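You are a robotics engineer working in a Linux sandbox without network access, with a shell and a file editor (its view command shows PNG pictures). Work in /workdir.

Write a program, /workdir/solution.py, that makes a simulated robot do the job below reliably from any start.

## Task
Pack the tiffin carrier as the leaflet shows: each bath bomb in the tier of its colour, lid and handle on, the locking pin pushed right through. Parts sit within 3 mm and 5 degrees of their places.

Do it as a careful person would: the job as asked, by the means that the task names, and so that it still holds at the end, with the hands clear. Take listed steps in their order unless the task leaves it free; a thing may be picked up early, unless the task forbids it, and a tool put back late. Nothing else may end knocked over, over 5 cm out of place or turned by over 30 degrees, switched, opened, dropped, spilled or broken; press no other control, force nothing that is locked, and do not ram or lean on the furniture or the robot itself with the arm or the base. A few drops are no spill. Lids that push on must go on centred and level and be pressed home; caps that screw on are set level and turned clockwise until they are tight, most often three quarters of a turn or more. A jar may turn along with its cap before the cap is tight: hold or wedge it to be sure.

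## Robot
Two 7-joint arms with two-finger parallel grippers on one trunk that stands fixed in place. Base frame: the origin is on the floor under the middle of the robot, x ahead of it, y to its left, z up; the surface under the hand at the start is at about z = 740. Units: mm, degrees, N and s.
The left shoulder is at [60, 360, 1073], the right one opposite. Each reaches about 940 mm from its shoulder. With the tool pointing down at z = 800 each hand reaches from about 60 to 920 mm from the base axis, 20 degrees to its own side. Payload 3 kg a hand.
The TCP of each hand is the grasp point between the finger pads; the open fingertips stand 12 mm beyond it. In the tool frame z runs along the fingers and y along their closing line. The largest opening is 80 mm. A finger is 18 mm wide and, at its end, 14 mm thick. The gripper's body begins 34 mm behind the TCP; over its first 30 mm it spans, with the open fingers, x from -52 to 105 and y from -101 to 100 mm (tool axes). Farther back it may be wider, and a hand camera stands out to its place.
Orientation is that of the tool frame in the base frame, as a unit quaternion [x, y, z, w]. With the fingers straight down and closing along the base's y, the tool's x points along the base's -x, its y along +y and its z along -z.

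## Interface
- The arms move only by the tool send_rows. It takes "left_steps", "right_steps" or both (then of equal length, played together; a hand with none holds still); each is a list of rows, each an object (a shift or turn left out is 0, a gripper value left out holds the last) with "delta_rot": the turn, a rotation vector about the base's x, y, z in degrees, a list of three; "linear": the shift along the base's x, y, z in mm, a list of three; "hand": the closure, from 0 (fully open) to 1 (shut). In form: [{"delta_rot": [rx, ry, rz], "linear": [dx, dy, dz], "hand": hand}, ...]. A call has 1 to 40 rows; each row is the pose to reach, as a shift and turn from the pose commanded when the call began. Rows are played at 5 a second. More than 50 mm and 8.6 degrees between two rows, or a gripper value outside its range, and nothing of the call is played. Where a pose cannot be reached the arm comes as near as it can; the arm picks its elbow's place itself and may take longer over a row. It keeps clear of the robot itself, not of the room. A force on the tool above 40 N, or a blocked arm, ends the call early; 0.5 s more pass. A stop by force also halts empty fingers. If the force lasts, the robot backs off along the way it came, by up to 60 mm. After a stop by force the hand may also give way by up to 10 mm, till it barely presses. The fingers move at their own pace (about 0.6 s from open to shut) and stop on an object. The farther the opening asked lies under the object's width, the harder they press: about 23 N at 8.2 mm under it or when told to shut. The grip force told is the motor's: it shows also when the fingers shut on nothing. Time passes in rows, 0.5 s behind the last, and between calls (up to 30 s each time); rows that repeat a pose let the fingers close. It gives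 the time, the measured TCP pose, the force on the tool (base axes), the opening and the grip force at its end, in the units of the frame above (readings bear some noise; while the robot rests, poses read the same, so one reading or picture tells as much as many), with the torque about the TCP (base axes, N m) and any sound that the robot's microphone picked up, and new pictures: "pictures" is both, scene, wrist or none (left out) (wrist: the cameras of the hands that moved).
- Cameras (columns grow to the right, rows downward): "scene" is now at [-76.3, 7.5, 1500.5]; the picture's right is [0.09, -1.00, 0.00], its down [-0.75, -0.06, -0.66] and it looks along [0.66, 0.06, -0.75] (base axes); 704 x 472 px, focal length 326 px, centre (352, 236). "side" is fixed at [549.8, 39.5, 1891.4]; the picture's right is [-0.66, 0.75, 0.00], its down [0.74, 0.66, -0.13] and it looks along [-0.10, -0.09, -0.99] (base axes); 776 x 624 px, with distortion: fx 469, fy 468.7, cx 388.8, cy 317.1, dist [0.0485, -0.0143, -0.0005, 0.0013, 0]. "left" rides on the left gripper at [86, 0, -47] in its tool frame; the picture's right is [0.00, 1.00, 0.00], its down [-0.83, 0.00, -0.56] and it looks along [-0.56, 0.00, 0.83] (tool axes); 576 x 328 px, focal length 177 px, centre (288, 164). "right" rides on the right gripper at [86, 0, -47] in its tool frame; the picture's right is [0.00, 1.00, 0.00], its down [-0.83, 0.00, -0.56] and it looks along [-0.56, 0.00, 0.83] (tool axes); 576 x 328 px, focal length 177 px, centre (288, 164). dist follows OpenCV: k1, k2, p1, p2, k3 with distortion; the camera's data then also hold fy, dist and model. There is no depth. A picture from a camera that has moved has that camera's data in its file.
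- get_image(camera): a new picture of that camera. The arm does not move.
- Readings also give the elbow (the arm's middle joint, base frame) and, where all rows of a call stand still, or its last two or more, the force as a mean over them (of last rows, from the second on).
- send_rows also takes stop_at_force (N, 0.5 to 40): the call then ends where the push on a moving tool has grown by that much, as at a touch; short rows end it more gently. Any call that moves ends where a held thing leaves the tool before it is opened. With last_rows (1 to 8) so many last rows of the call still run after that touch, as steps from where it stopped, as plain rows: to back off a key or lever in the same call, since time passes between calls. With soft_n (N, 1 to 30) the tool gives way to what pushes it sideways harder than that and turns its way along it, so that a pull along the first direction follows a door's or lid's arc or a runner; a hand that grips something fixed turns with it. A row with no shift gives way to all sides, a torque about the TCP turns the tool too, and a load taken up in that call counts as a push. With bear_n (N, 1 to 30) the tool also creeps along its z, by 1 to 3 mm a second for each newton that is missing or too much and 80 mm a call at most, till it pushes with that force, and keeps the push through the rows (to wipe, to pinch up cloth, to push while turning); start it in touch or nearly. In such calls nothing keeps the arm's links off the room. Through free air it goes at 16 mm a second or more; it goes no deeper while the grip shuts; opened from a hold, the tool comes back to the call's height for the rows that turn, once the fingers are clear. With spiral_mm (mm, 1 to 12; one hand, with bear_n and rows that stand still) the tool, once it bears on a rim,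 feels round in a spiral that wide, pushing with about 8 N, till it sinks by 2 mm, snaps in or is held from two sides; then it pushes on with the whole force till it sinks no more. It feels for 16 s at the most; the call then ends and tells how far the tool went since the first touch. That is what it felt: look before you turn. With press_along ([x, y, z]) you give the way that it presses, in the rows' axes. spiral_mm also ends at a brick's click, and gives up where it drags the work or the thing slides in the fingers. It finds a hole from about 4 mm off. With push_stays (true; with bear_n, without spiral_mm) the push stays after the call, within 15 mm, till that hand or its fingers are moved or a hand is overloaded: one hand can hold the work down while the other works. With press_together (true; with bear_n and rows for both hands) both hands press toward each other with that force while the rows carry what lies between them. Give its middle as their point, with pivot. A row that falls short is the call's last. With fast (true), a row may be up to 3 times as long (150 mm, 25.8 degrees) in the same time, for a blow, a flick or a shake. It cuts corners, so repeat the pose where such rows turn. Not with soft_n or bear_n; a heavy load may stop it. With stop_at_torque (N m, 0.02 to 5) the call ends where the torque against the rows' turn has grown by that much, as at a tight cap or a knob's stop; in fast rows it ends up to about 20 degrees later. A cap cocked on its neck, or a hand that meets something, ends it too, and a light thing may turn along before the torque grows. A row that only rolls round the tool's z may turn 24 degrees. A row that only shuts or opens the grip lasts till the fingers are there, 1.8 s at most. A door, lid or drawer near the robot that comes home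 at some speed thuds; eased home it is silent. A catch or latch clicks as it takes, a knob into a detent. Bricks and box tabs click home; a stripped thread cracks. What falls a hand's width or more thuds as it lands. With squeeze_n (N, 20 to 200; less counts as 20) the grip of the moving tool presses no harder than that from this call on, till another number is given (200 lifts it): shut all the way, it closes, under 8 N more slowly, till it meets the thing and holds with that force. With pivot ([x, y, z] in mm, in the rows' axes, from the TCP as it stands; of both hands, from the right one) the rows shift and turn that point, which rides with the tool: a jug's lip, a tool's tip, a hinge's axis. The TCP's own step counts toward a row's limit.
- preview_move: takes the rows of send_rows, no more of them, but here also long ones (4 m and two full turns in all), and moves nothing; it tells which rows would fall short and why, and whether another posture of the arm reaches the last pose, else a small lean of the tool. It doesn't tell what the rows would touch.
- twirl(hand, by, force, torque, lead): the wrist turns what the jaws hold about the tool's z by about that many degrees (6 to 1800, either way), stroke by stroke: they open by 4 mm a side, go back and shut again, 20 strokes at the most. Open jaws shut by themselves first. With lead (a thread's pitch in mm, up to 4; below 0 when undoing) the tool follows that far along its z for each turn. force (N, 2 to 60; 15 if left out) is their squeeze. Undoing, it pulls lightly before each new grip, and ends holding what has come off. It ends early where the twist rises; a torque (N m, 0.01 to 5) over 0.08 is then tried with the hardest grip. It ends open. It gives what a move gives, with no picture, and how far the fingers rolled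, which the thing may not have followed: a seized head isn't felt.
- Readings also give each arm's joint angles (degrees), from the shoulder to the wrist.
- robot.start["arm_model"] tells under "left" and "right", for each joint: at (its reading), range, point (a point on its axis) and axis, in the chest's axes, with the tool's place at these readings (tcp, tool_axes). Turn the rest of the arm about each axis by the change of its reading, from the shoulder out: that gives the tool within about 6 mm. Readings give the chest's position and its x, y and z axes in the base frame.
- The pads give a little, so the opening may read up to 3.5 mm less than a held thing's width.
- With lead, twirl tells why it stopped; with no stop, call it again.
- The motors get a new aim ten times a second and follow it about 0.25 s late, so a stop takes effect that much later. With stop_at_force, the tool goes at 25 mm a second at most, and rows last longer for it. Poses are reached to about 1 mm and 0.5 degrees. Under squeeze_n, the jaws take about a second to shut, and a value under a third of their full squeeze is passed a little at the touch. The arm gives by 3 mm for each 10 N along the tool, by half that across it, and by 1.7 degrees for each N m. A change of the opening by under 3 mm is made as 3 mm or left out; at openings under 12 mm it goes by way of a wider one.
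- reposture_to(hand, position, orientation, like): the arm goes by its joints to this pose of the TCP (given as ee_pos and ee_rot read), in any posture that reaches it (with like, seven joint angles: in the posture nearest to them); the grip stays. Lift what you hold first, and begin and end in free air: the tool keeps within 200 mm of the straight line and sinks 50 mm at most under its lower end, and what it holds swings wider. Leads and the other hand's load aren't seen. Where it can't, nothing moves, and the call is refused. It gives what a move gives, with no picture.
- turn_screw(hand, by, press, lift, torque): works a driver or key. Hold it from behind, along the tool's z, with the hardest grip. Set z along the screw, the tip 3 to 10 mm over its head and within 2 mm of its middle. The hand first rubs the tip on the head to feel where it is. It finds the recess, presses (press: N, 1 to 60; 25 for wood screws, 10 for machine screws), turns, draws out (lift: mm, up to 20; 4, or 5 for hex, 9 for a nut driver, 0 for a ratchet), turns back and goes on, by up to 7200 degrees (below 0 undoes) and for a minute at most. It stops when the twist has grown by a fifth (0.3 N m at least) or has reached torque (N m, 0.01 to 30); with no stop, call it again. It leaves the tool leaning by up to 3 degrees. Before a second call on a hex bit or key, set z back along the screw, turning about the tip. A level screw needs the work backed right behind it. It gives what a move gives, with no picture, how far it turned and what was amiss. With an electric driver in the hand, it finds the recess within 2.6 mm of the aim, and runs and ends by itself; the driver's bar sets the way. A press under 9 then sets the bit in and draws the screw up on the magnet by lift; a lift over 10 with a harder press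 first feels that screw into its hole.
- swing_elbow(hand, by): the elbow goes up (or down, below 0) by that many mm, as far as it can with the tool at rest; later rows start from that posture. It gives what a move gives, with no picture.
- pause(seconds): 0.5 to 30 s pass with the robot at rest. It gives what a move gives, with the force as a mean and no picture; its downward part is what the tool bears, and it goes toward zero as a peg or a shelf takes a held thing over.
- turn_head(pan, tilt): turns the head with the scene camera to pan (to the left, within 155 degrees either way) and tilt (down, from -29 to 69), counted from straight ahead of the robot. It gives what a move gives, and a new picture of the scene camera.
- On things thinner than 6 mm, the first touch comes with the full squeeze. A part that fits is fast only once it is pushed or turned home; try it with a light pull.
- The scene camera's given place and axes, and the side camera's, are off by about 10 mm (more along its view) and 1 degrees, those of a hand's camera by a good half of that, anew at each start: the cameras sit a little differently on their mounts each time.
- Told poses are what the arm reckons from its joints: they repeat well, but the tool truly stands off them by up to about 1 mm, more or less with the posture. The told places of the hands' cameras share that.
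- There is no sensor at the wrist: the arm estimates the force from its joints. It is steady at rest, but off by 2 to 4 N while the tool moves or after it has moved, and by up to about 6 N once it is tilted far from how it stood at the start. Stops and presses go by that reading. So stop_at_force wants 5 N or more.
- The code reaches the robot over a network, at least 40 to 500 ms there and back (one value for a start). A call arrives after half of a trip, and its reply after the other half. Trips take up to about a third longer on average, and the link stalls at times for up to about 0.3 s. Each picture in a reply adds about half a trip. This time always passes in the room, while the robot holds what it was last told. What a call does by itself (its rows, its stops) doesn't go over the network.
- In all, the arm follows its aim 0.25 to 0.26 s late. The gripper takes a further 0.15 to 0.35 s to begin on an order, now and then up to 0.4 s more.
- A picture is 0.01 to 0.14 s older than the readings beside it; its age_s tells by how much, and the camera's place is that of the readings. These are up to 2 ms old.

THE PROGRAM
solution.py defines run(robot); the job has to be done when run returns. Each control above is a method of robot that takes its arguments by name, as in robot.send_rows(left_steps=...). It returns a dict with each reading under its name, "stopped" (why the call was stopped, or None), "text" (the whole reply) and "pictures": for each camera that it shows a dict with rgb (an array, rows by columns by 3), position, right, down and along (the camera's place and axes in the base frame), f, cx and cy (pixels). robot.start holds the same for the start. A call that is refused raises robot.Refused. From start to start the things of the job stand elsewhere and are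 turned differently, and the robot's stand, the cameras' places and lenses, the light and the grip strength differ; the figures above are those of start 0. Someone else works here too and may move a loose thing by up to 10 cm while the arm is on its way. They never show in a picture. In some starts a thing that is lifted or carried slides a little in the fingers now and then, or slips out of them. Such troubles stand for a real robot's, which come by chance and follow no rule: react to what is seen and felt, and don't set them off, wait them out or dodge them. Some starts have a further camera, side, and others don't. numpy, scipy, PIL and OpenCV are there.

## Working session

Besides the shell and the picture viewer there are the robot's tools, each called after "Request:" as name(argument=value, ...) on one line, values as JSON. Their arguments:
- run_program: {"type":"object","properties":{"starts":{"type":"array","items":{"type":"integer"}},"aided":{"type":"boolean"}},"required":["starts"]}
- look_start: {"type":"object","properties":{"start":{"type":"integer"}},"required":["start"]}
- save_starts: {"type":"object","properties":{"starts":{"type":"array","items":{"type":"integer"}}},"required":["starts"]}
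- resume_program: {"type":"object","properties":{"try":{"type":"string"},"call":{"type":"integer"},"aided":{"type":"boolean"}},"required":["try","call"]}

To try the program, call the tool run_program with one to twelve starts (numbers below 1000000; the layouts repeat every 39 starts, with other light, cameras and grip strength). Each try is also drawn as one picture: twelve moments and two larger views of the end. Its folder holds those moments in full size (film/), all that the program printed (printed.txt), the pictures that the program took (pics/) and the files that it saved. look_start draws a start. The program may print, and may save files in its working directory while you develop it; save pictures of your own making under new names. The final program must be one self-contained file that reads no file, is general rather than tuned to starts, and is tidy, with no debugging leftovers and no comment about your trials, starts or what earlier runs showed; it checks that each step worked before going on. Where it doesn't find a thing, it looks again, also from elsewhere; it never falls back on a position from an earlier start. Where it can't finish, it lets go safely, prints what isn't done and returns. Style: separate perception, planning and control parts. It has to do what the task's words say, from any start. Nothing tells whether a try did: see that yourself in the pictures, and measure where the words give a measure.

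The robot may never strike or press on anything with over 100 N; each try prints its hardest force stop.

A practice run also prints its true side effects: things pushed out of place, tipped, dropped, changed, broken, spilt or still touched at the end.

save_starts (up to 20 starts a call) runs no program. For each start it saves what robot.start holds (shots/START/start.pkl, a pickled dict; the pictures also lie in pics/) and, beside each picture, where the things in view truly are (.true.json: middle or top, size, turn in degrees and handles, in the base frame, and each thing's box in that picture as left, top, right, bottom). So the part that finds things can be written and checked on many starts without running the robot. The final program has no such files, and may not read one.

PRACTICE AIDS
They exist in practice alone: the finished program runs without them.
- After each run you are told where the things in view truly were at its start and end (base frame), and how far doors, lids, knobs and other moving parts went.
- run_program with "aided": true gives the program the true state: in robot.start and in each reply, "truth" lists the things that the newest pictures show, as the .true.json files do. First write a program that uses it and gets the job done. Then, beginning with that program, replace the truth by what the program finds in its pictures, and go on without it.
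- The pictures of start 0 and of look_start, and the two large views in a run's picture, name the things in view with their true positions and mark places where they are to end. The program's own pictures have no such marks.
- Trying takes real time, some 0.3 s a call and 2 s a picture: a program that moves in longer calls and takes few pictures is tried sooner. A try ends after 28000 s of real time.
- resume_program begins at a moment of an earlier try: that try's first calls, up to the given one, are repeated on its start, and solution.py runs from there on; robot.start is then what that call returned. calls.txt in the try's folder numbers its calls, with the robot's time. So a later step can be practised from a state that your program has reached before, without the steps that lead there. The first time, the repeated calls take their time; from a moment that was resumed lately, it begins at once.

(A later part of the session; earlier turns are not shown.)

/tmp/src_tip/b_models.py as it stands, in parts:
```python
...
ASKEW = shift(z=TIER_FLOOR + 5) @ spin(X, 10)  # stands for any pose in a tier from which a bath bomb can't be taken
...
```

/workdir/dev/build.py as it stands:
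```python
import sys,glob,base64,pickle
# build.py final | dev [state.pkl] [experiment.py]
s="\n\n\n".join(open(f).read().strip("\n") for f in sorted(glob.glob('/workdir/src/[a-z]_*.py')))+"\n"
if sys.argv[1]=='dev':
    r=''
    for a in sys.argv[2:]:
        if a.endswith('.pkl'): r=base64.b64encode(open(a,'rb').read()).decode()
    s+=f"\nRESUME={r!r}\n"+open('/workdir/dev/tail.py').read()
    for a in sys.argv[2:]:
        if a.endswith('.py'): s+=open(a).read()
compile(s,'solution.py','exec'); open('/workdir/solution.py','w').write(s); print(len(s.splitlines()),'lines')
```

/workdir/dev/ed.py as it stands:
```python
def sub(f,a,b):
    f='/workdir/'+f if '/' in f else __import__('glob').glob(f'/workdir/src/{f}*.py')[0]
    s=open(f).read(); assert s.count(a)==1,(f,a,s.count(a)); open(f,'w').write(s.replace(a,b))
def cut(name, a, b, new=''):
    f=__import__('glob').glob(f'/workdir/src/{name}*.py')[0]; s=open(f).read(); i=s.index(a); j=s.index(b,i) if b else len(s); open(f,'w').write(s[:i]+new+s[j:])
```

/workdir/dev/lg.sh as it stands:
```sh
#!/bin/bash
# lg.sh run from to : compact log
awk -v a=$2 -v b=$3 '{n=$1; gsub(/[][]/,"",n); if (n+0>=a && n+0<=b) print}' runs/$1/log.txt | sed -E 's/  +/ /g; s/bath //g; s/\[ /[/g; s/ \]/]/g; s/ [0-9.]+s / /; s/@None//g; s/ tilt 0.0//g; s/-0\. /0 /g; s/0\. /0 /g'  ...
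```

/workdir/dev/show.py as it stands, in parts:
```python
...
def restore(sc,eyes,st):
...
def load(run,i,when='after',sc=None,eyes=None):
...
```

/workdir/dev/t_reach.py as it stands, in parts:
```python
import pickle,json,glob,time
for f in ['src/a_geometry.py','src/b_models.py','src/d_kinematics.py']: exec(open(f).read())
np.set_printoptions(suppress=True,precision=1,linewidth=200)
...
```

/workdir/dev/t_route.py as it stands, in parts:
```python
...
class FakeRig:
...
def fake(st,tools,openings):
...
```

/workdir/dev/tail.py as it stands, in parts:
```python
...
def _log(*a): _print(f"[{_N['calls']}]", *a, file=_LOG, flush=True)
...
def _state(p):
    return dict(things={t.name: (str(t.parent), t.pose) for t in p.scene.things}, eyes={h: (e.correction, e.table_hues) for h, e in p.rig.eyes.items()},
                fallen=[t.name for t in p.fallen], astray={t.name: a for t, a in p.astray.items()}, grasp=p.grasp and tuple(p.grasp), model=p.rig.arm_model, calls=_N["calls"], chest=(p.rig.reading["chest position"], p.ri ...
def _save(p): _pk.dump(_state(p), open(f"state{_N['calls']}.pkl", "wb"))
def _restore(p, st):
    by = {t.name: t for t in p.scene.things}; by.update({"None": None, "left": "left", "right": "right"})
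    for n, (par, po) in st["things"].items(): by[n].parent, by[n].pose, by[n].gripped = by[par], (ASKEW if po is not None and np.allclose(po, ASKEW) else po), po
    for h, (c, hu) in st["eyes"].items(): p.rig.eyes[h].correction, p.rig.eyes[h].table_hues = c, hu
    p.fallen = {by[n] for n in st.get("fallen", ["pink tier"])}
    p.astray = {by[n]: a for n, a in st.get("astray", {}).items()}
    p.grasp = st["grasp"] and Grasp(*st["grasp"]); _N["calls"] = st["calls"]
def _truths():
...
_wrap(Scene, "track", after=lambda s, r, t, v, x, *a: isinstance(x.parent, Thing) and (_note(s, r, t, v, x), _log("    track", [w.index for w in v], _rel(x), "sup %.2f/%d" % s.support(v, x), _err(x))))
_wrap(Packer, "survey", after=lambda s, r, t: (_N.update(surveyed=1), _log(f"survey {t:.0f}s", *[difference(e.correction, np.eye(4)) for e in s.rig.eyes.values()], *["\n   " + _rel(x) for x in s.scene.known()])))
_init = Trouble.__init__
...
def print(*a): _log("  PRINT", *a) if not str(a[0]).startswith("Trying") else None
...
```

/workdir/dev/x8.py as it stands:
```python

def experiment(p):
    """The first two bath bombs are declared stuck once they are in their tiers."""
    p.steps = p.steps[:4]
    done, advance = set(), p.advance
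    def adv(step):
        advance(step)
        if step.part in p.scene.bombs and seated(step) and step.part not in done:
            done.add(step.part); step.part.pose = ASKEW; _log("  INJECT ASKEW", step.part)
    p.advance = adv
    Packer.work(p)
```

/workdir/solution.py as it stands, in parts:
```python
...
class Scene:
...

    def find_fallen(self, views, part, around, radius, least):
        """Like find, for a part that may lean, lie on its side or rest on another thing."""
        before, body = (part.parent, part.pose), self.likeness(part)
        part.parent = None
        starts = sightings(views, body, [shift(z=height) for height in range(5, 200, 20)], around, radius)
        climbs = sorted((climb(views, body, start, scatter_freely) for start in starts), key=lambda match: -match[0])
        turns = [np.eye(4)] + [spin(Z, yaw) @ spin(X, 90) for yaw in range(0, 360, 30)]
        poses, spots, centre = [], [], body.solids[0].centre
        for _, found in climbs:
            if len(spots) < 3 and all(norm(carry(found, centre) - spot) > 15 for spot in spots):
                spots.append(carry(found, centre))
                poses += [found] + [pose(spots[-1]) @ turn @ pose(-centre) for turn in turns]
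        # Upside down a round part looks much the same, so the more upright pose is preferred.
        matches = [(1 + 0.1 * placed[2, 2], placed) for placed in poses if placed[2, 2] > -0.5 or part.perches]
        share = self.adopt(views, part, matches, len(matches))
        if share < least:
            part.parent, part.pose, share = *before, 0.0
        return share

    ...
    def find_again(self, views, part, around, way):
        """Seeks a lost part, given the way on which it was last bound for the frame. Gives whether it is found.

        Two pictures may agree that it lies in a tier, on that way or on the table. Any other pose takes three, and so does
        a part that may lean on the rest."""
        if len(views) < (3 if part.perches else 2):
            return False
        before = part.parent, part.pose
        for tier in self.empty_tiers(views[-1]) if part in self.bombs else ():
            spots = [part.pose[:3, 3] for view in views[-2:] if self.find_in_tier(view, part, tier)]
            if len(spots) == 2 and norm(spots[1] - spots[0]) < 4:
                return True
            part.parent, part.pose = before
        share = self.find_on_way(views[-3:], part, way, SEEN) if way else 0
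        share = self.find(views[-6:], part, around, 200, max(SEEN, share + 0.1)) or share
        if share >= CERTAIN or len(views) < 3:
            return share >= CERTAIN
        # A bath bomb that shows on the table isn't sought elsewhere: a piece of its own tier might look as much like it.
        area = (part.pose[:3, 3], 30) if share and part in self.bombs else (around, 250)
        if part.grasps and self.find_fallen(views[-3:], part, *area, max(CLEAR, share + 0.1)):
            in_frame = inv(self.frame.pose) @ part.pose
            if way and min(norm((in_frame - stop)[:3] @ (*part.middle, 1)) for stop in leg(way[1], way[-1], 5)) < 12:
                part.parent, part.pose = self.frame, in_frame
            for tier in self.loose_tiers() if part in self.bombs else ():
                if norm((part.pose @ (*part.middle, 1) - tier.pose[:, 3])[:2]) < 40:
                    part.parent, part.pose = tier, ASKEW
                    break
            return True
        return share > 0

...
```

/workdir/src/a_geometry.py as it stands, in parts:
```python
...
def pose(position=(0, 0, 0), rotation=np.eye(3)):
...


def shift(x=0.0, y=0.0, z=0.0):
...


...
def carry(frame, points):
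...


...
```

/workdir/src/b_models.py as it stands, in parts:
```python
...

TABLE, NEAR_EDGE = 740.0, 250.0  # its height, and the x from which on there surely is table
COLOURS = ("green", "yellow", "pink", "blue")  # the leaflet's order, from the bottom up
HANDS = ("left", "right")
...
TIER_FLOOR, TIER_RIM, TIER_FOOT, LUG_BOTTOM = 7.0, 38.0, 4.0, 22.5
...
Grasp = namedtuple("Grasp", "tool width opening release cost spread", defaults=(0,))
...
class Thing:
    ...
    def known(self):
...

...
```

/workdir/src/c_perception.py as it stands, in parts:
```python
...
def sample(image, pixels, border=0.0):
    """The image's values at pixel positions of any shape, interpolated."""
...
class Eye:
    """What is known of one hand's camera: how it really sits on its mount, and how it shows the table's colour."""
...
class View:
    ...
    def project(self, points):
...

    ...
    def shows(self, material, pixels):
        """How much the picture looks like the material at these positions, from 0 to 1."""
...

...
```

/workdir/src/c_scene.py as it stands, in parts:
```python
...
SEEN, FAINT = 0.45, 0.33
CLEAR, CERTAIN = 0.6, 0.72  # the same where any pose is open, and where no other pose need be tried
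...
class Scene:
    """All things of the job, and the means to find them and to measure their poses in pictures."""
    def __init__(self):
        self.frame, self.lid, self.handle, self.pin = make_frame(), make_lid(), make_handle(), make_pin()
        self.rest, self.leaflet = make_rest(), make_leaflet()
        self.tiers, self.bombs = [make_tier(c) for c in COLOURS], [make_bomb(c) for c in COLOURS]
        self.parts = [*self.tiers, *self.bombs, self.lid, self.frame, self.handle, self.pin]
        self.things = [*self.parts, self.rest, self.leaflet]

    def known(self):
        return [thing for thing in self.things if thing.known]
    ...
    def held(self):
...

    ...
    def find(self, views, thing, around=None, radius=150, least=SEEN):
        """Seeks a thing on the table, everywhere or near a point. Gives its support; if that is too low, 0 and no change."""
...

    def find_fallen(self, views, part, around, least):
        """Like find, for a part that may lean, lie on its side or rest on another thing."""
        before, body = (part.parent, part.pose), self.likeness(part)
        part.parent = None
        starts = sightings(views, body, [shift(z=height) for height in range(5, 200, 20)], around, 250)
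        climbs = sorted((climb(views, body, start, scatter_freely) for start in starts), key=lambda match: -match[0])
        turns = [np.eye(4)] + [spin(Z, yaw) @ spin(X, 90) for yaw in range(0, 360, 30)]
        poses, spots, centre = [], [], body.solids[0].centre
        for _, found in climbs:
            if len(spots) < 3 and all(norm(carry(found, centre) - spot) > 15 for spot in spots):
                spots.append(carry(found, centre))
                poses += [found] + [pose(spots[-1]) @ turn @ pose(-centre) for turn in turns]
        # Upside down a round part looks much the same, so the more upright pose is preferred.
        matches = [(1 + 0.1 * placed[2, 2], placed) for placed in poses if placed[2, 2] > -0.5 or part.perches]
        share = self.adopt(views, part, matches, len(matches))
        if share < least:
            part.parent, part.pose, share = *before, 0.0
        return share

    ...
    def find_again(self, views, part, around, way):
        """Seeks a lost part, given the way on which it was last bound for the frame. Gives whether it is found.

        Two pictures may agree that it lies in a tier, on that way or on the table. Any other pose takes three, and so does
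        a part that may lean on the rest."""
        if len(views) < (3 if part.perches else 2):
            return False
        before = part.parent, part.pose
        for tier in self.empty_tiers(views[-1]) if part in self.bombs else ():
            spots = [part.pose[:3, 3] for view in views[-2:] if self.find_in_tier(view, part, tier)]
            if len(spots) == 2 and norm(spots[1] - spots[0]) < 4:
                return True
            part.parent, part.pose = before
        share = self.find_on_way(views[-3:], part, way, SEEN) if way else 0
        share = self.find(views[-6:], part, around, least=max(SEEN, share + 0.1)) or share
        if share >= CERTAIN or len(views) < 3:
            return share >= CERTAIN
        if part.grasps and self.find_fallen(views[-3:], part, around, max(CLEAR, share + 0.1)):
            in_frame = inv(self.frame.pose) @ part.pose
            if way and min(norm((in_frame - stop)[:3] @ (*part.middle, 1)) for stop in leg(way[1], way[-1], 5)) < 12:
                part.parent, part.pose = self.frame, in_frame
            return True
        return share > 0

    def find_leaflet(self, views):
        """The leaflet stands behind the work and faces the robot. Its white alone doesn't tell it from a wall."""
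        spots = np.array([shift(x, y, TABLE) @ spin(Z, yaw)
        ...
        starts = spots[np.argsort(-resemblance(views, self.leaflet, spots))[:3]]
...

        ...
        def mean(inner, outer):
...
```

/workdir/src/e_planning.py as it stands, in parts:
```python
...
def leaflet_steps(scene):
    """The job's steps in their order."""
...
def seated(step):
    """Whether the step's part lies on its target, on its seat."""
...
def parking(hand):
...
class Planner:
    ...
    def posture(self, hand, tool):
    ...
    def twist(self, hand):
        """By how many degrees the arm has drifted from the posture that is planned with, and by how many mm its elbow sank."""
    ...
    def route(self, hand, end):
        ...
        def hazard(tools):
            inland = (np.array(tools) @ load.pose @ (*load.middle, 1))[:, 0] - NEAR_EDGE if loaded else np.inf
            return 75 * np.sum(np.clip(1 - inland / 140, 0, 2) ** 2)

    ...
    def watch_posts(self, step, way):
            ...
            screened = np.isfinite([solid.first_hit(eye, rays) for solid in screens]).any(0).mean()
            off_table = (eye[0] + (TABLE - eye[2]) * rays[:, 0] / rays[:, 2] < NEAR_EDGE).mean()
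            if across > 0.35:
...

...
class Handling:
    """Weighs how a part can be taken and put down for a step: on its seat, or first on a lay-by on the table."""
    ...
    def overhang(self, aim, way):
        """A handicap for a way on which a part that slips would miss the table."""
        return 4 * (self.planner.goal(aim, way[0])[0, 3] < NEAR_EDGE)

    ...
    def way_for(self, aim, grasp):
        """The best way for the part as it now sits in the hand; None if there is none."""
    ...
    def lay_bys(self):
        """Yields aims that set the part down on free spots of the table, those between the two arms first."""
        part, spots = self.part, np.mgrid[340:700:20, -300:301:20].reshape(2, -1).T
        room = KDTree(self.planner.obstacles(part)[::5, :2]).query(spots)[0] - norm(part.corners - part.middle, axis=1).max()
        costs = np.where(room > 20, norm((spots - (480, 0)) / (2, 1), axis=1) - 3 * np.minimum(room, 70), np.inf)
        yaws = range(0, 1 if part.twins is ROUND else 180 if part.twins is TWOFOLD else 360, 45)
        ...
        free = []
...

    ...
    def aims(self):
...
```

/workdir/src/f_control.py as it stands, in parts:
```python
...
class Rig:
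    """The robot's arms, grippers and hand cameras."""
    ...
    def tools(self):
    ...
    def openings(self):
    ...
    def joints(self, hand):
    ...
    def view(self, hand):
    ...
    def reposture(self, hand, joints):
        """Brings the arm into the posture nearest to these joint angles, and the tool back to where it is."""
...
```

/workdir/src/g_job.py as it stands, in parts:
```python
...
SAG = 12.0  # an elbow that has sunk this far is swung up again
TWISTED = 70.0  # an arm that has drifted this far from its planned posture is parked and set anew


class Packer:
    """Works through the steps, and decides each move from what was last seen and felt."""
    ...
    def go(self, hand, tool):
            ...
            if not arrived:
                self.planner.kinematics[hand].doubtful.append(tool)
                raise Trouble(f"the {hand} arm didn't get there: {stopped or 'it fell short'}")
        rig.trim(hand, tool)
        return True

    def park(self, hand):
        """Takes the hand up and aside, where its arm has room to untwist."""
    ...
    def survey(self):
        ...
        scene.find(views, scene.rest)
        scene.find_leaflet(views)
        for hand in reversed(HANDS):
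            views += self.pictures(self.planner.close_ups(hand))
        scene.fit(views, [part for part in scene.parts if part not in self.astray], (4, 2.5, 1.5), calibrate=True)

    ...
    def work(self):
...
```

```bash
cd /workdir && cat > /tmp/e2.py <<'EOF'
exec(open('dev/ed.py').read())
sub('c_scene', '''    def find_fallen(self, views, part, around, least):''', '''    def find_fallen(self, views, part, around, radius, least):''')
sub('c_scene', '''for height in range(5, 200, 20)], around, 250)''', '''for height in range(5, 200, 20)], around, radius)''')
sub('c_scene', '''        share = self.find(views[-6:], part, around, least=max(SEEN, share + 0.1)) or share
''', '''        share = self.find(views[-6:], part, around, 200, max(SEEN, share + 0.1)) or share
''')
sub('c_scene', '''        if part.grasps and self.find_fallen(views[-3:], part, around, max(CLEAR, share + 0.1)):
''', '''        # A bath bomb that shows on the table isn't sought elsewhere: a piece of its own tier might look as much like it.
        area = (part.pose[:3, 3], 30) if share and part in self.bombs else (around, 250)
        if part.grasps and self.find_fallen(views[-3:], part, *area, max(CLEAR, share + 0.1)):
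''')
sub('b_models', '''TABLE, NEAR_EDGE = 740.0, 250.0  # its height, and the x from which on there surely is table
''', '''TABLE = 740.0  # its height
''')
sub('c_scene', '''        self.things = [*self.parts, self.rest, self.leaflet]
''', '''        self.things = [*self.parts, self.rest, self.leaflet]
        self.near_edge = 0.0  # the x at which the table begins
''')
sub('c_scene', '''    def find_leaflet(self, views):
''', '''    def find_near_edge(self, views):
        """The table's edge runs across in front of the robot, short of all things. Beyond it the table's colour prevails."""
        grid = np.mgrid[150:600:5, -250:351:20, TABLE:TABLE + 1].reshape(3, 90, -1).transpose(1, 2, 0)
        pixels = [view.project(grid) for view in views]
        votes = sum(view.shows("table", at) - 0.4 * sample(view.open_sight, at) for view, at in zip(views, pixels))
        self.near_edge = min([grid[votes.sum(1).cumsum().argmin(), 0, 0]] + [thing.pose[0, 3] for thing in self.known()])

    def find_leaflet(self, views):
''')
sub('g_job', '''        scene.find_leaflet(views)
''', '''        scene.find_leaflet(views)
        scene.find_near_edge(views)
''')
EOF
python /tmp/e2.py; cat dev/show.py | head -40; cat > dev/t_edge.py <<'EOF'
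exec(open('/workdir/dev/show.py').read().split("if __name__")[0])
def head_edge(s):
    st=pickle.load(open(f'shots/{s%39}/start.pkl','rb')); p=st['pictures']['scene']
    gx,gy=np.mgrid[150:600:5,-250:351:10]
    P=np.dstack([gx,gy,np.full(gx.shape,740.)])-p['position']
    z=P@p['along']; u=P@p['right']/z*p['f']+p['cx']; v=P@p['down']/z*p['f']+p['cy']
    im=np.log(cv2.remap(np.asarray(p['rgb']),u.astype('f'),v.astype('f'),cv2.INTER_LINEAR)+4.)
    g=np.median(im.mean(-1),1); br=np.median(im[...,0]-im[...,2],1)>0.3
    ok=br&(g>np.median(g[-20:])-0.25)
    return gx[(ok-.5).cumsum().argmin(),0]
for run in sys.argv[1:]:
    RR=pickle.load(open(f'runs/{run}/views.pkl','rb')); first=min(int(re.search(r'state(\d+)',f).group(1)) for f in glob.glob(f'runs/{run}/state*.pkl'))
    RR=[R for R in RR if R['calls']<=first]; n=sum(all(p is None for _,p in R['before']['things'].values()) for R in RR)
    sc=Scene(); eyes={h:Eye() for h in HANDS}; views=[load(run,R['index'],sc=sc,eyes=eyes)[0] for R in RR[:n]]
    restore(sc,eyes,pickle.load(open(f'runs/{run}/state{first}.pkl','rb')))
    sc.find_near_edge(views); s=int(run.split('start')[1])
    print(run,s%39,n,sc.near_edge,'head',head_edge(s),'minx',round(min(t.pose[0,3] for t in sc.known())),flush=True)
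EOF
python dev/t_edge.py $(ls runs | grep -E '^(052|064|066|069)')
```

```text
# show.py run index[:thing,thing] ... [opts sc=2 cols=3 when=after full=1 raw=1]
exec(open('/workdir/dev/common.py').read())
def restore(sc,eyes,st):
    by={t.name:t for t in sc.things}; by.update({'None':None,'left':'left','right':'right'})
    for n,(par,po) in st['things'].items(): by[n].parent,by[n].pose,by[n].gripped=by[par],po,po
    for h,(c,hu) in st['eyes'].items(): eyes[h].correction,eyes[h].table_hues=c,hu
    return by
def load(run,i,when='after',sc=None,eyes=None):
    RR=pickle.load(open(f'runs/{run}/views.pkl','rb')); R=RR[i-1]
    fs=sorted((f for f in glob.glob(f'runs/{run}/pics/*.png') if re.search('left|right',f) and '/000_' not in f),key=lambda f:int(f.split('/')[-1].split('_')[0])); f=fs[i-1-len(RR)]
    if sc is None:
        sc=Scene(); eyes={h:Eye() for h in HANDS}; restore(sc,eyes,R.get(when,R['before']))
    j=json.load(open(f.replace('.png','.json'))); j['rgb']=np.array(Image.open(f).convert('RGB'))
    return View(j,eyes[R['hand']],R['hand'],R['tools'],R['openings']),sc,eyes
def named(sc,n): return [t for t in sc.things if all(w in t.name for w in n.split('_'))][0]
if __name__=='__main__' and 'show' in sys.argv[0]:
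    o=dict(a.split('=') for a in sys.argv[2:] if '=' in a); ims=[]
    for a in sys.argv[2:]:
        if '=' in a: continue
        i,*n=a.split(':'); v,sc,_=load(sys.argv[1],int(i),o.get('when','after'))
        th=[named(sc,x) for x in n[0].split(',')] if n else sc.known()
        if 'raw' in o: th=[]
        im=overlay(v,sc,th,sc=float(o.get('sc',2)),full=not n or 'full' in o,gain=float(o.get('gain',1.3)))
        if 'box' in o: im=im.crop([float(x)*float(o.get('sc',2)) for x in o['box'].split(',')])
        ImageDraw.Draw(im).text((2,2),i,fill=(255,255,0)); ims.append(im)
    sheet(ims,int(o.get('cols',3)))
052_start149 32 12 220.0 head 230 minx 312
052_start150 33 12 220.0 head 225 minx 285
052_start152 35 12 320.0 head 325 minx 401
052_start153 36 12 270.0 head 280 minx 353
052_start154 37 12 270.0 head 255 minx 353
052_start155 38 12 320.0 head 320 minx 419
052_start156 0 12 320.0 head 320 minx 385
052_start157 1 12 220.0 head 205 minx 288
052_start158 2 12 220.0 head 210 minx 310
052_start159 3 12 415.0 head 400 minx 492
064_start180 24 12 220.0 head 225 minx 273
064_start181 25 12 220.0 head 235 minx 327
064_start182 26 12 320.0 head 330 minx 421
064_start183 27 12 220.0 head 215 minx 270
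064_start184 28 12 220.0 head 225 minx 307
064_start185 29 12 270.0 head 265 minx 375
064_start186 30 12 415.0 head 420 minx 465
064_start187 31 12 320.0 head 325 minx 376
064_start188 32 12 220.0 head 230 minx 312
064_start189 33 12 220.0 head 225 minx 285
066_start190 34 12 220.0 head 205 minx 268
066_start191 35 12 320.0 head 325 minx 400
066_start192 36 12 270.0 head 280 minx 353
066_start193 37 12 270.0 head 255 minx 353
066_start194 38 12 320.0 head 320 minx 418
066_start195 0 12 320.0 head 320 minx 385
066_start196 1 12 220.0 head 205 minx 287
066_start197 2 12 220.0 head 210 minx 309
066_start198 3 12 415.0 head 400 minx 492
066_start199 4 12 220.0 head 215 minx 290
069_start200 5 12 270.0 head 255 minx 330
069_start201 6 12 415.0 head 430 minx 478
069_start202 7 12 220.0 head 210 minx 316
069_start203 8 12 320.0 head 320 minx 383
```

```bash
cd /workdir && cat > /tmp/e3.py <<'EOF'
exec(open('dev/ed.py').read())
sub('e_planning', "[:, 0] - NEAR_EDGE if loaded else np.inf", "[:, 0] - self.scene.near_edge if loaded else np.inf")
sub('e_planning', "rays[:, 2] < NEAR_EDGE).mean()", "rays[:, 2] < self.scene.near_edge).mean()")
sub('e_planning', "[0, 3] < NEAR_EDGE)", "[0, 3] < self.planner.scene.near_edge)")
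sub('e_planning', '''        part, spots = self.part, np.mgrid[340:700:20, -300:301:20].reshape(2, -1).T
''', '''        part, nearest = self.part, max(340, self.planner.scene.near_edge + 90)
        spots = np.mgrid[nearest:nearest + 360:20, -300:301:20].reshape(2, -1).T
''')
sub('e_planning', "norm((spots - (480, 0)) / (2, 1), axis=1)", "norm((spots - (nearest / 2 + 310, 0)) / (2, 1), axis=1)")
s=open('dev/tail.py').read()
s=s.replace("(ASKEW if po is not None and np.allclose(po, ASKEW) else po)","po")
s=s.replace("model=p.rig.arm_model,","model=p.rig.arm_model, edge=p.scene.near_edge,")
s=s.replace('''    p.grasp = st["grasp"] and''','''    p.scene.near_edge = st.get("edge", 250)\n    p.grasp = st["grasp"] and''')
s=s.replace('''_log(f"survey {t:.0f}s",''','''_log(f"survey {t:.0f}s", "edge", s.scene.near_edge,''')
open('dev/tail.py','w').write(s)
s=open('dev/show.py').read()
s=s.replace("    return by\n","    sc.near_edge=st.get('edge',250)\n    return by\n")
open('dev/show.py','w').write(s)
EOF
python /tmp/e3.py; cat > dev/t_lay.py <<'EOF'
exec(open('/workdir/dev/t_route.py').read().split("if 't_route'")[0]); FakeRig.miss=Rig.miss
for arg in sys.argv[1:]:
    run,edge=arg.split(':'); out=[]
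    for f in sorted(glob.glob(f'runs/{run}/state*.pkl'),key=lambda f:int(re.search(r'state(\d+)',f).group(1))):
        st=pickle.load(open(f,'rb')); st['edge']=float(edge)
        sc,rig,pl=fake(st,{h:parking(h) for h in HANDS},dict(left=44,right=44))
        part=sc.held()
        if not part: continue
        steps=leaflet_steps(sc); step=next(s for s in steps if not seated(s)); grasp=Grasp(*st['grasp'])
        h=Handling(pl,step,part); t=time.time(); res=None
        for aim in filter(h.serves,h.lay_bys()):
            if h.way_for(aim,grasp): res=carry(aim.ways[0][-1],part.middle)[:2].round(); break
        out.append(f"{part.name[0]}{part.name.split()[-1][0]}:{res}")
    print(run,*out,flush=True)
EOF
timeout 570 python dev/t_lay.py 052_start159:415 064_start186:415 066_start198:415 069_start201:415 066_start194:320 066_start191:320 064_start182:320 066_start195:320 064_start187:320 | sed 's/  */ /g; s/\. /,/g; s/\.\]/]/g; s/\[ /[/g'
```

```text
052_start159 gb:[505,-40] gt:[505,-40] yb:[505,-60] yt:[505,-80] pb:[505,-60] pt:[505,-100] bb:[565,0] bb:[565,0] bt:[545,-20] bt:[545,-20] ll:[525,0] hh:[525,-20] lp:[505,-20]
064_start186 gb:[505,80] gt:[505,80] yb:[505,80] yt:[505,140] pb:[505,80] pt:[505,140] bb:[505,0] bt:[505,-80] ll:[505,-40] hh:[505,-80] lp:[505,-100]
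066_start198 gb:[505,-40] gt:[505,-40] yb:[505,-60] yt:[505,-80] pb:[505,-60] pt:[505,-100] bb:[565,0] bb:[565,0] bt:[545,-20] bt:[545,-20] ll:[525,0] hh:[525,-20] lp:[505,-20]
069_start201 gb:[545,120] gt:[505,140]
066_start194 gb:[430,-40] gb:[430,-40] gb:[430,-40] gt:[490,-60] yb:[430,-40] yt:[450,-80] pb:[430,-40] pt:[450,-80] bb:[430,-40] bb:[430,-40] bt:[530,-80] ll:[550,-60] hh:[410,-80] lp:[410,-80]
066_start191 gb:[410,0] gt:[410,0] yb:[410,0] yt:[410,20] pb:[430,0] pt:[410,20] bb:[510,0] bt:[490,0] ll:[490,0] hh:[470,0] lp:[470,0]
064_start182 gb:[450,20] gt:[410,60] gt:[410,60] yb:[490,0] yt:[410,60] pt:[410,60] pb:[530,-40] pt:[450,-20] pt:[450,-20] bb:[510,0] bt:[510,0] ll:[510,0] ll:[510,0] hh:[490,0] lp:[490,0]
066_start195 gb:[430,40] gt:[410,60] yb:[430,40] yt:[410,60] pb:[410,0] pt:[410,60] bb:[510,0] bb:[510,0] bt:[470,20] bb:[510,0] bb:[510,0] bt:[470,20] ll:[470,0] ll:[470,0] hh:[450,20] hh:[450,20] lp:[450,20]
064_start187 gb:[410,60] gt:[410,-60] yb:[410,-80] yt:[410,-100] pb:[410,-80] pb:[410,-80] pt:[410,-100] bb:[470,-20] bb:[470,-20] bt:[450,-40] ll:[470,-40] hh:[410,-20] lp:[410,-20]
```

```bash
cd /workdir && F='cpu\|align\| at \|track\|slide True'; for r in 069_start200 069_start202 067_start193 042_start104 047_start140 047_start144; do echo == $r; n=$(grep -m1 "fell short" runs/$r/log.txt | sed -E 's/^\[([0-9]+)\].*/\1/'); dev/lg.sh $r $((n-7)) $((n+3)) "$F" 170 | tail -14; done
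```

```text
== 069_start200
[132] pic [39] green tier@left slip [-0.5 0.1 2.7 0.3 -0.5 -3.] sup 0.54/148 ERR [0.8 -1. -0.9] 21.5 T105
[132] TROUBLE the green tier isn't over its place
[133] ADVANCE green bomb green tier []
[133] route left [514. 312. 813.] [514. 312. 1033.] [400 430 1330.] [7, 26] 0s
[134] SOUND ['heard: thud']
[135] elbow left 330 [280.7 252.1] [-110 76 90 157 -38 20 -208]
[137] elbow left 344 [288.2 344.] [-95 99 112 132 -42 85 -209]
[137] TROUBLE the left arm didn't get there: it fell short
[137] ADVANCE green bomb green tier []
[137] route left [486. 339. 1109.] [400 430 1330.] [20] 0s
[139] elbow left 342 [288.4 342.3] [-93 99 114 130 -41 89 -209]
[139] TROUBLE the left arm didn't get there: it fell short
[139] ADVANCE green bomb green tier []
[139] route left [483. 340 1116.] [400 430 1330.] [19] 0s
== 069_start202
[99] slide False miss [-0.7 45.7 -6.2 -63.6 -0.7 -0.1] F [-1.9 -0.6 2.]
[100] pic [32] green tier@left slip [1.3 0.8 1.2 -2.1 -0.6 -3.3] sup 0.72/174 ERR [0 0 0.1] -0.5 T67
[100] TROUBLE the green tier isn't over its place
[101] ADVANCE green bomb green tier []
[101] route left [383. 286. 820.] [383. 286. 1040.] [400 430 1330.] [7, 17] 0s
[103] elbow left 273 [301.8 238.8] [-101 81 112 149 -39 85 -208]
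[105] elbow left 321 [290 321.3] [-83 99 123 137 -46 114 -209]
[105] TROUBLE the left arm didn't get there: it fell short
[105] ADVANCE green bomb green tier []
[105] route left [386. 311. 1094.] [400 430 1330.] [14] 0s
[107] elbow left 317 [290.4 317.] [-83 98 123 136 -45 115 -209]
[107] TROUBLE the left arm didn't get there: it fell short
[107] ADVANCE green bomb green tier []
[107] route left [386. 311. 1096.] [400 430 1330.] [14] 0s
== 067_start193
[483] pic [63] blue tier@right slip [-0.2 0.3 0.5 1.5 -0.8 2.3] sup 0.61/174 ERR [0.1 -1.1 -0.2] -0.4 T1
[483] left [0 0.1 0.2 -0.2 -0.3 0.4]
[484] STOPPED send_rows stopped in row 11 (right hand): the force on the tool changed by as much as was asked; the
[484] slide False miss [-0.8 -46. -5.4 67.6 0.3 0.] F [0.5 0.5 -1.1]
[485] pic [64] blue tier@right slip [0.2 -0.6 0.6 0.4 -0.8 3.] sup 0.75/173 ERR [-0.3 -0.2 0.5] 0.2 T63
[485] TROUBLE the blue tier isn't over its place
[486] ADVANCE blue bomb blue tier []
[486] route right [422. -26. 821.] [422. -26. 866.] [400 -430 1330.] [2, 27] 0s
[488] elbow right 94 [314.3 70.3] [-37 41 69 138 -25 34 -208]
[490] elbow right 345 [297.7 344.6] [-58 99 99 129 -72 100 -209]
[490] TROUBLE the right arm didn't get there: it fell short
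[490] ADVANCE blue bomb blue tier []
[490] route right [465. -145. 926.] [465. -145. 971.] [400 -430 1330.] [2, 14] 0s
[492] elbow right 313 [299.6 313.6] [-58 93 103 128 -65 99 -209]
== 042_start104
[384] ADVANCE locking pin left []
[384] route left [635. 62. 797.] [635. 62. 842.] [326. 233. 961.] [326. 233. 916.] [2, 22, 2] 36s
[387] TROUBLE the left arm didn't get there: it fell short
[387] ADVANCE locking pin left []
[387] route left [328. 220 954.] [326. 233. 936.] [326. 233. 916.] [1, 1] 0s
[388] TROUBLE the left arm didn't get there: it fell short
[388] ADVANCE locking pin left []
[388] route left [328. 220 953.] [326. 233. 936.] [326. 233. 916.] [1, 1] 0s
[389] TROUBLE the left arm didn't get there: it fell short
[389] ADVANCE locking pin left []
[389] route left [328. 220 953.] [326. 233. 936.] [326. 233. 916.] [1, 1] 0s
[390] TROUBLE the left arm didn't get there: it fell short
[390] ADVANCE locking pin left []
[390] route left [328. 220 953.] [434. -47. 793.] [16] 2s
== 047_start140
[303] grip right 0 -> 19.9 42.9
[305] pic [93] lid@right slip [-0.1 -0.1 0.1 0.2 0.7 -0.2] sup 0.82/114 ERR [1.3 -0.2 -0.7]
[305] ADVANCE lid right []
[305] route right [488. -454. 803.] [488. -454. 823.] [406. -39. 989.] [406. -39. 969.] [1, 35, 1] 3s
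[308] elbow right 73 [115.8 14.9] [156 15 -98 172 58 18 -34]
[309] TROUBLE the right arm didn't get there: it fell short
[309] ADVANCE lid right []
[309] route right [179. -14. 842.] [406. -39. 989.] [406. -39. 969.] [8, 1] 1s
[311] elbow right 37 [60.3 6.8] [103 -14 -60 139 -15 48 -30]
[312] go right [406. -39. 969.] [0.5 0.4] [105 -10 -62 141 -12 44 -32] dq 62.0
[312] route left [399. 430 1331.] [550 13. 1072.] [24] 0s
== 047_start144
[286] pic [81, 82] blue bomb [270.8 -78. 740.] yaw 165.1 sup 0.86/136 ERR [-0.2 0 -0.8]
[288] grip left 0 -> 47.9 32.3
[290] pic [83] blue bomb@left slip [-0.1 0.3 0.3 0.5 0 -0.] sup 0.77/60 ERR [0.2 0.1 -0.4]
[290] ADVANCE blue bomb left []
[290] route left [270 -78. 796.] [350 400 839.] [350 400 819.] [20, 1] 0s
[292] TROUBLE the left arm didn't get there: it fell short
[292] ADVANCE blue bomb left []
[292] route left [335. 256. 810.] [350 400 839.] [350 400 819.] [9, 1] 0s
[294] elbow left 48 [52.6 6.] [-50 -13 53 173 34 18 54]
```

```bash
cd /workdir && python - <<'EOF'
exec(open('dev/ed.py').read())
sub('g_job', '''                self.planner.kinematics[hand].doubtful.append(tool)
''', '''                self.planner.kinematics[hand].doubtful.append(tool)
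                if not stopped and rig.tools[hand][2, 3] > FREE_AIR and self.planner.twist(hand)[0] > TWISTED:
                    rig.reposture(hand, self.planner.posture(hand, rig.tools[hand]))
''')
sub('g_job', '''TWISTED = 70.0  # an arm that has drifted this far from its planned posture is parked and set anew
''', '''TWISTED = 70.0  # an arm that has drifted this far from its planned posture is parked and set anew
FREE_AIR = TABLE + 330  # above this a hand may swing about
''')
open('dev/x9.py','w').write('''

def experiment(p):
    for b in p.scene.bombs:
        if b.parent in p.scene.tiers: b.pose = shift(z=TIER_FLOOR)
    p.steps = p.steps[:2]
    Packer.work(p)
''')
EOF
python dev/build.py dev runs/069_start202/state101.pkl dev/x9.py
```

```text
2159 lines
```

Request:
resume_program(try="069_start202", call=101, aided=true)

```text
start 202: the program ran to its end; ended at 353 s after 101 calls; force stops 0; side effects: none; picture: runs/070_start202/film.png
truly, at the start (base frame, mm): tiffin frame middle [497.0, 24.0, 834.0], turned 4.0 degrees; green tier middle [628.0, 379.0, 759.0], turned -160.0 degrees; green bath bomb middle [390.0, -16.0, 751.0], turned -22.0 degrees; yellow tier middle [316.0, 167.0, 759.0], turned 58.0 degrees; yellow bath bomb middle [437.0, -210.0, 751.0], turned -149.0 degrees; pink tier middle [533.0, 177.0, 759.0], turned 105.0 degrees; pink bath bomb middle [356.0, -104.0, 751.0], turned 137.0 degrees; blue tier middle [321.0, 358.0, 759.0], turned 60.0 degrees; blue bath bomb middle [436.0, -115.0, 751.0], turned -9.0 degrees; tiffin lid middle [589.0, -346.0, 755.0], turned 45.0 degrees; tiffin handle middle [618.0, -134.0, 778.0], turned -103.0 degrees; locking pin middle [517.0, -148.0, 763.0], turned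 -89.0 degrees; handle rest middle [540.0, -144.0, 752.0], turned -89.0 degrees; leaflet middle [780.0, -59.0, 873.0], turned -86.0 degrees
truly, at the end (base frame, mm): tiffin frame middle [497.0, 24.0, 834.0], turned 4.0 degrees; green tier middle [373.0, 247.0, 759.0], turned 56.0 degrees; green bath bomb middle [371.0, 235.0, 758.0], turned -129.0 degrees; yellow tier middle [316.0, 167.0, 759.0], turned 58.0 degrees; yellow bath bomb middle [437.0, -210.0, 751.0], turned -149.0 degrees; pink tier middle [533.0, 177.0, 759.0], turned 105.0 degrees; pink bath bomb middle [356.0, -104.0, 751.0], turned 137.0 degrees; blue tier middle [321.0, 358.0, 759.0], turned 60.0 degrees; blue bath bomb middle [436.0, -115.0, 751.0], turned -9.0 degrees; tiffin lid middle [589.0, -346.0, 755.0], turned 45.0 degrees; tiffin handle middle [618.0, -134.0, 778.0], turned -103.0 degrees; locking pin middle [517.0, -148.0, 763.0], turned -89.0 degrees
calls 202 pics 0 undone [green tier] troubles ["106:left arm didn't get there: it fell short", "109:left arm didn't get there: it fell short", "112:left arm didn't get there: it fell short", "115:left arm didn't get there: it fell short", "118:left arm didn't get there: it fell short", "121:left arm didn't get there: it fell short", "124:left arm didn't get there: it fell short", "127:left arm didn't get there: it fell short"] moves []
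```

```bash
cd /workdir && dev/lg.sh 070_start202 100 113 'cpu' 170; tail -8 runs/070_start202/log.txt | cut -c1-200; sed -n 100,112p runs/070_start202/calls.txt; python -c "
import pickle;print(pickle.load(open('runs/070_start202/state101.pkl','rb'))['model']['left']['range'])"
```

```text
[101] ADVANCE green tier left []
[101] route left [383. 286. 820.] [383. 286. 1040.] [400 430 1330.] [7, 17] 0s
[103] elbow left 273 [301.9 237.9] [-101 81 112 149 -39 85 -208]
[105] elbow left 321 [290 320.8] [-83 99 123 137 -46 114 -209]
[106] reposture left [-82.9 98.7 122.6 136.8 -45.7 114.4 -208.6]
[106] TROUBLE the left arm didn't get there: it fell short
[106] ADVANCE green tier left []
[106] route left [385. 312. 1094.] [400 430 1330.] [14] 0s
[108] elbow left 319 [290.1 318.7] [-83 98 123 137 -46 115 -209]
[109] reposture left [-82.7 98.5 123. 136.6 -45.6 114.6 -209.]
[109] TROUBLE the left arm didn't get there: it fell short
[109] ADVANCE green tier left []
[109] route left [385. 312. 1096.] [400 430 1330.] [14] 0s
[111] elbow left 318 [289.7 319.1] [-82 99 124 136 -46 116 -209]
[112] reposture left [-81.6 98.6 123.5 135.8 -45.5 115.8 -208.8]
[112] TROUBLE the left arm didn't get there: it fell short
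[112] ADVANCE green tier left []
[112] route left [386. 312. 1099.] [400 430 1330.] [14] 0s
[195]     grip left 11.1 -> 11.1 0.0
[196]     route left [ 399.  323. 1222.] [ 399.  323. 1242.] [ 400.  430. 1330.] [1, 11] 0s
[198]     elbow left 253 [281.9 253.1] [ -57   89  140  110  -40  140 -209]
[200]     elbow left 277 [249.1 276.1] [ -29   97  164   99  -41  168 -209]
[201]     reposture left [ -0.3 -30.2   1.3 116.   -3.6 104.7  39.9]
[201]   TROUBLE the left arm didn't get there: it fell short
[201]     route left [ 398.  367. 1279.] [ 400.  430. 1330.] [7] 0s
[202]   go left [ 400.  430. 1330.] 0.1s [0.7 0.3] [  7 -34 -12 112  -7 101  -4] dq 19.0
100 230.0 s get_image
101 232.0 s send_rows
102 236.8 s send_rows
103 238.2 s swing_elbow
104 239.9 s send_rows
105 241.2 s swing_elbow
106 244.0 s send_rows
107 245.2 s swing_elbow
108 248.0 s send_rows
109 249.2 s swing_elbow
110 251.9 s send_rows
111 253.2 s swing_elbow
112 254.9 s send_rows
[[-164.0, 164.0], [-99.0, 99.0], [-164.0, 164.0], [6.0, 174.0], [-164.0, 164.0], [-33.0, 179.0], [-209.0, 119.0]]
```

```bash
cd /workdir && cat > dev/x9.py <<'EOF'


def experiment(p):
    r = p.rig; h = "left"
    try: p.park(h)
    except Trouble: pass
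    for name, tool in (("here", r.tools[h]), ("up100", shift(z=100) @ r.tools[h]), ("park", parking(h))):
        for like in (True, False):
            try:
                k = dict(like=p.planner.posture(h, tool).tolist()) if like else {}
                r.reading = r.robot.reposture_to(hand=h, position=tool[:3, 3].tolist(), orientation=Rotation.from_matrix(tool[:3, :3]).as_quat().tolist(), **k)
                r.aims[h] = r.tools[h]; _print(name, like, "ok", r.joints(h), r.openings[h])
                if p.planner.twist(h)[0] < 70: return
            except r.robot.Refused as e: _print(name, like, "refused", str(e)[:300])
EOF
python dev/build.py dev runs/069_start202/state101.pkl dev/x9.py
```

```text
2166 lines
```

Request:
resume_program(try="069_start202", call=101, aided=true)

```text
start 202: the program ran to its end; ended at 316 s after 39 calls; force stops 0; side effects: none; picture: runs/071_start202/film.png
truly, at the start (base frame, mm): tiffin frame middle [497.0, 24.0, 834.0], turned 4.0 degrees; green tier middle [628.0, 379.0, 759.0], turned -160.0 degrees; green bath bomb middle [390.0, -16.0, 751.0], turned -22.0 degrees; yellow tier middle [316.0, 167.0, 759.0], turned 58.0 degrees; yellow bath bomb middle [437.0, -210.0, 751.0], turned -149.0 degrees; pink tier middle [533.0, 177.0, 759.0], turned 105.0 degrees; pink bath bomb middle [356.0, -104.0, 751.0], turned 137.0 degrees; blue tier middle [321.0, 358.0, 759.0], turned 60.0 degrees; blue bath bomb middle [436.0, -115.0, 751.0], turned -9.0 degrees; tiffin lid middle [589.0, -346.0, 755.0], turned 45.0 degrees; tiffin handle middle [618.0, -134.0, 778.0], turned -103.0 degrees; locking pin middle [517.0, -148.0, 763.0], turned -89.0 degrees; handle rest middle [540.0, -144.0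, 752.0], turned -89.0 degrees; leaflet middle [780.0, -59.0, 873.0], turned -86.0 degrees
truly, at the end (base frame, mm): tiffin frame middle [497.0, 24.0, 834.0], turned 4.0 degrees; green tier middle [680.0, 279.0, 759.0], turned -135.0 degrees; green bath bomb middle [670.0, 267.0, 758.0], turned 40.0 degrees; yellow tier middle [316.0, 167.0, 759.0], turned 58.0 degrees; yellow bath bomb middle [437.0, -210.0, 751.0], turned -149.0 degrees; pink tier middle [533.0, 177.0, 759.0], turned 105.0 degrees; pink bath bomb middle [356.0, -104.0, 751.0], turned 137.0 degrees; blue tier middle [321.0, 358.0, 759.0], turned 60.0 degrees; blue bath bomb middle [436.0, -115.0, 751.0], turned -9.0 degrees; tiffin lid middle [589.0, -346.0, 755.0], turned 45.0 degrees; tiffin handle middle [618.0, -134.0, 778.0], turned -103.0 degrees; locking pin middle [517.0, -148.0, 763.0], turned -89.0 degrees
here True refused it found no way there; nothing moved
here False ok [-132.5   38.9  139.3  142.2   -5.6   83.7  101.9] 2.1
up100 True refused it found no way there; nothing moved
up100 False ok [-127.6   41.7  141.2  128.9   -4.4   97.6  107.7] 2.1
park True refused it found no way there; nothing moved
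park False ok [-147.1   39.2  154.   111.3  -16.5  104.2    8.2] 2.1
calls 140 pics 8 undone [green bath bomb, green tier, yellow bath bomb] troubles ["106:left arm didn't get there: it fell short"] moves []
```

```bash
cd /workdir && python - <<'EOF'
exec(open('dev/ed.py').read())
sub('g_job', '''                if not stopped and rig.tools[hand][2, 3] > FREE_AIR and self.planner.twist(hand)[0] > TWISTED:
                    rig.reposture(hand, self.planner.posture(hand, rig.tools[hand]))
''', '')
sub('g_job', '''FREE_AIR = TABLE + 330  # above this a hand may swing about
''', '')
EOF
python dev/build.py dev; diff -r /tmp/src_before_tip src
```

```text
2149 lines
diff -r /tmp/src_before_tip/b_models.py src/b_models.py
6c6
< TABLE, NEAR_EDGE = 740.0, 250.0  # its height, and the x from which on there surely is table
---
> TABLE = 740.0  # its height
diff -r /tmp/src_before_tip/c_scene.py src/c_scene.py
20a21
>         self.near_edge = 0.0  # the x at which the table begins
156c157
<     def find_fallen(self, views, part, around, least):
---
>     def find_fallen(self, views, part, around, radius, least):
160c161
<         starts = sightings(views, body, [shift(z=height) for height in range(5, 200, 20)], around, 250)
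---
>         starts = sightings(views, body, [shift(z=height) for height in range(5, 200, 20)], around, radius)
202c203
<         share = self.find(views[-6:], part, around, least=max(SEEN, share + 0.1)) or share
---
>         share = self.find(views[-6:], part, around, 200, max(SEEN, share + 0.1)) or share
205c206,208
<         if part.grasps and self.find_fallen(views[-3:], part, around, max(CLEAR, share + 0.1)):
---
>         # A bath bomb that shows on the table isn't sought elsewhere: a piece of its own tier might look as much like it.
>         area = (part.pose[:3, 3], 30) if share and part in self.bombs else (around, 250)
>         if part.grasps and self.find_fallen(views[-3:], part, *area, max(CLEAR, share + 0.1)):
210a214,220
> 
>     def find_near_edge(self, views):
>         """The table's edge runs across in front of the robot, short of all things. Beyond it the table's colour prevails."""
>         grid = np.mgrid[150:600:5, -250:351:20, TABLE:TABLE + 1].reshape(3, 90, -1).transpose(1, 2, 0)
>         pixels = [view.project(grid) for view in views]
>         votes = sum(view.shows("table", at) - 0.4 * sample(view.open_sight, at) for view, at in zip(views, pixels))
>         self.near_edge = min([grid[votes.sum(1).cumsum().argmin(), 0, 0]] + [thing.pose[0, 3] for thing in self.known()])
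diff -r /tmp/src_before_tip/e_planning.py src/e_planning.py
234c234
<             inland = (np.array(tools) @ load.pose @ (*load.middle, 1))[:, 0] - NEAR_EDGE if loaded else np.inf
---
>             inland = (np.array(tools) @ load.pose @ (*load.middle, 1))[:, 0] - self.scene.near_edge if loaded else np.inf
313c313
<             off_table = (eye[0] + (TABLE - eye[2]) * rays[:, 0] / rays[:, 2] < NEAR_EDGE).mean()
---
>             off_table = (eye[0] + (TABLE - eye[2]) * rays[:, 0] / rays[:, 2] < self.scene.near_edge).mean()
350c350
<         return 4 * (self.planner.goal(aim, way[0])[0, 3] < NEAR_EDGE)
---
>         return 4 * (self.planner.goal(aim, way[0])[0, 3] < self.planner.scene.near_edge)
382c382,383
<         part, spots = self.part, np.mgrid[340:700:20, -300:301:20].reshape(2, -1).T
---
>         part, nearest = self.part, max(340, self.planner.scene.near_edge + 90)
>         spots = np.mgrid[nearest:nearest + 360:20, -300:301:20].reshape(2, -1).T
384c385
<         costs = np.where(room > 20, norm((spots - (480, 0)) / (2, 1), axis=1) - 3 * np.minimum(room, 70), np.inf)
---
>         costs = np.where(room > 20, norm((spots - (nearest / 2 + 310, 0)) / (2, 1), axis=1) - 3 * np.minimum(room, 70), np.inf)
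diff -r /tmp/src_before_tip/g_job.py src/g_job.py
91a92
>         scene.find_near_edge(views)
```

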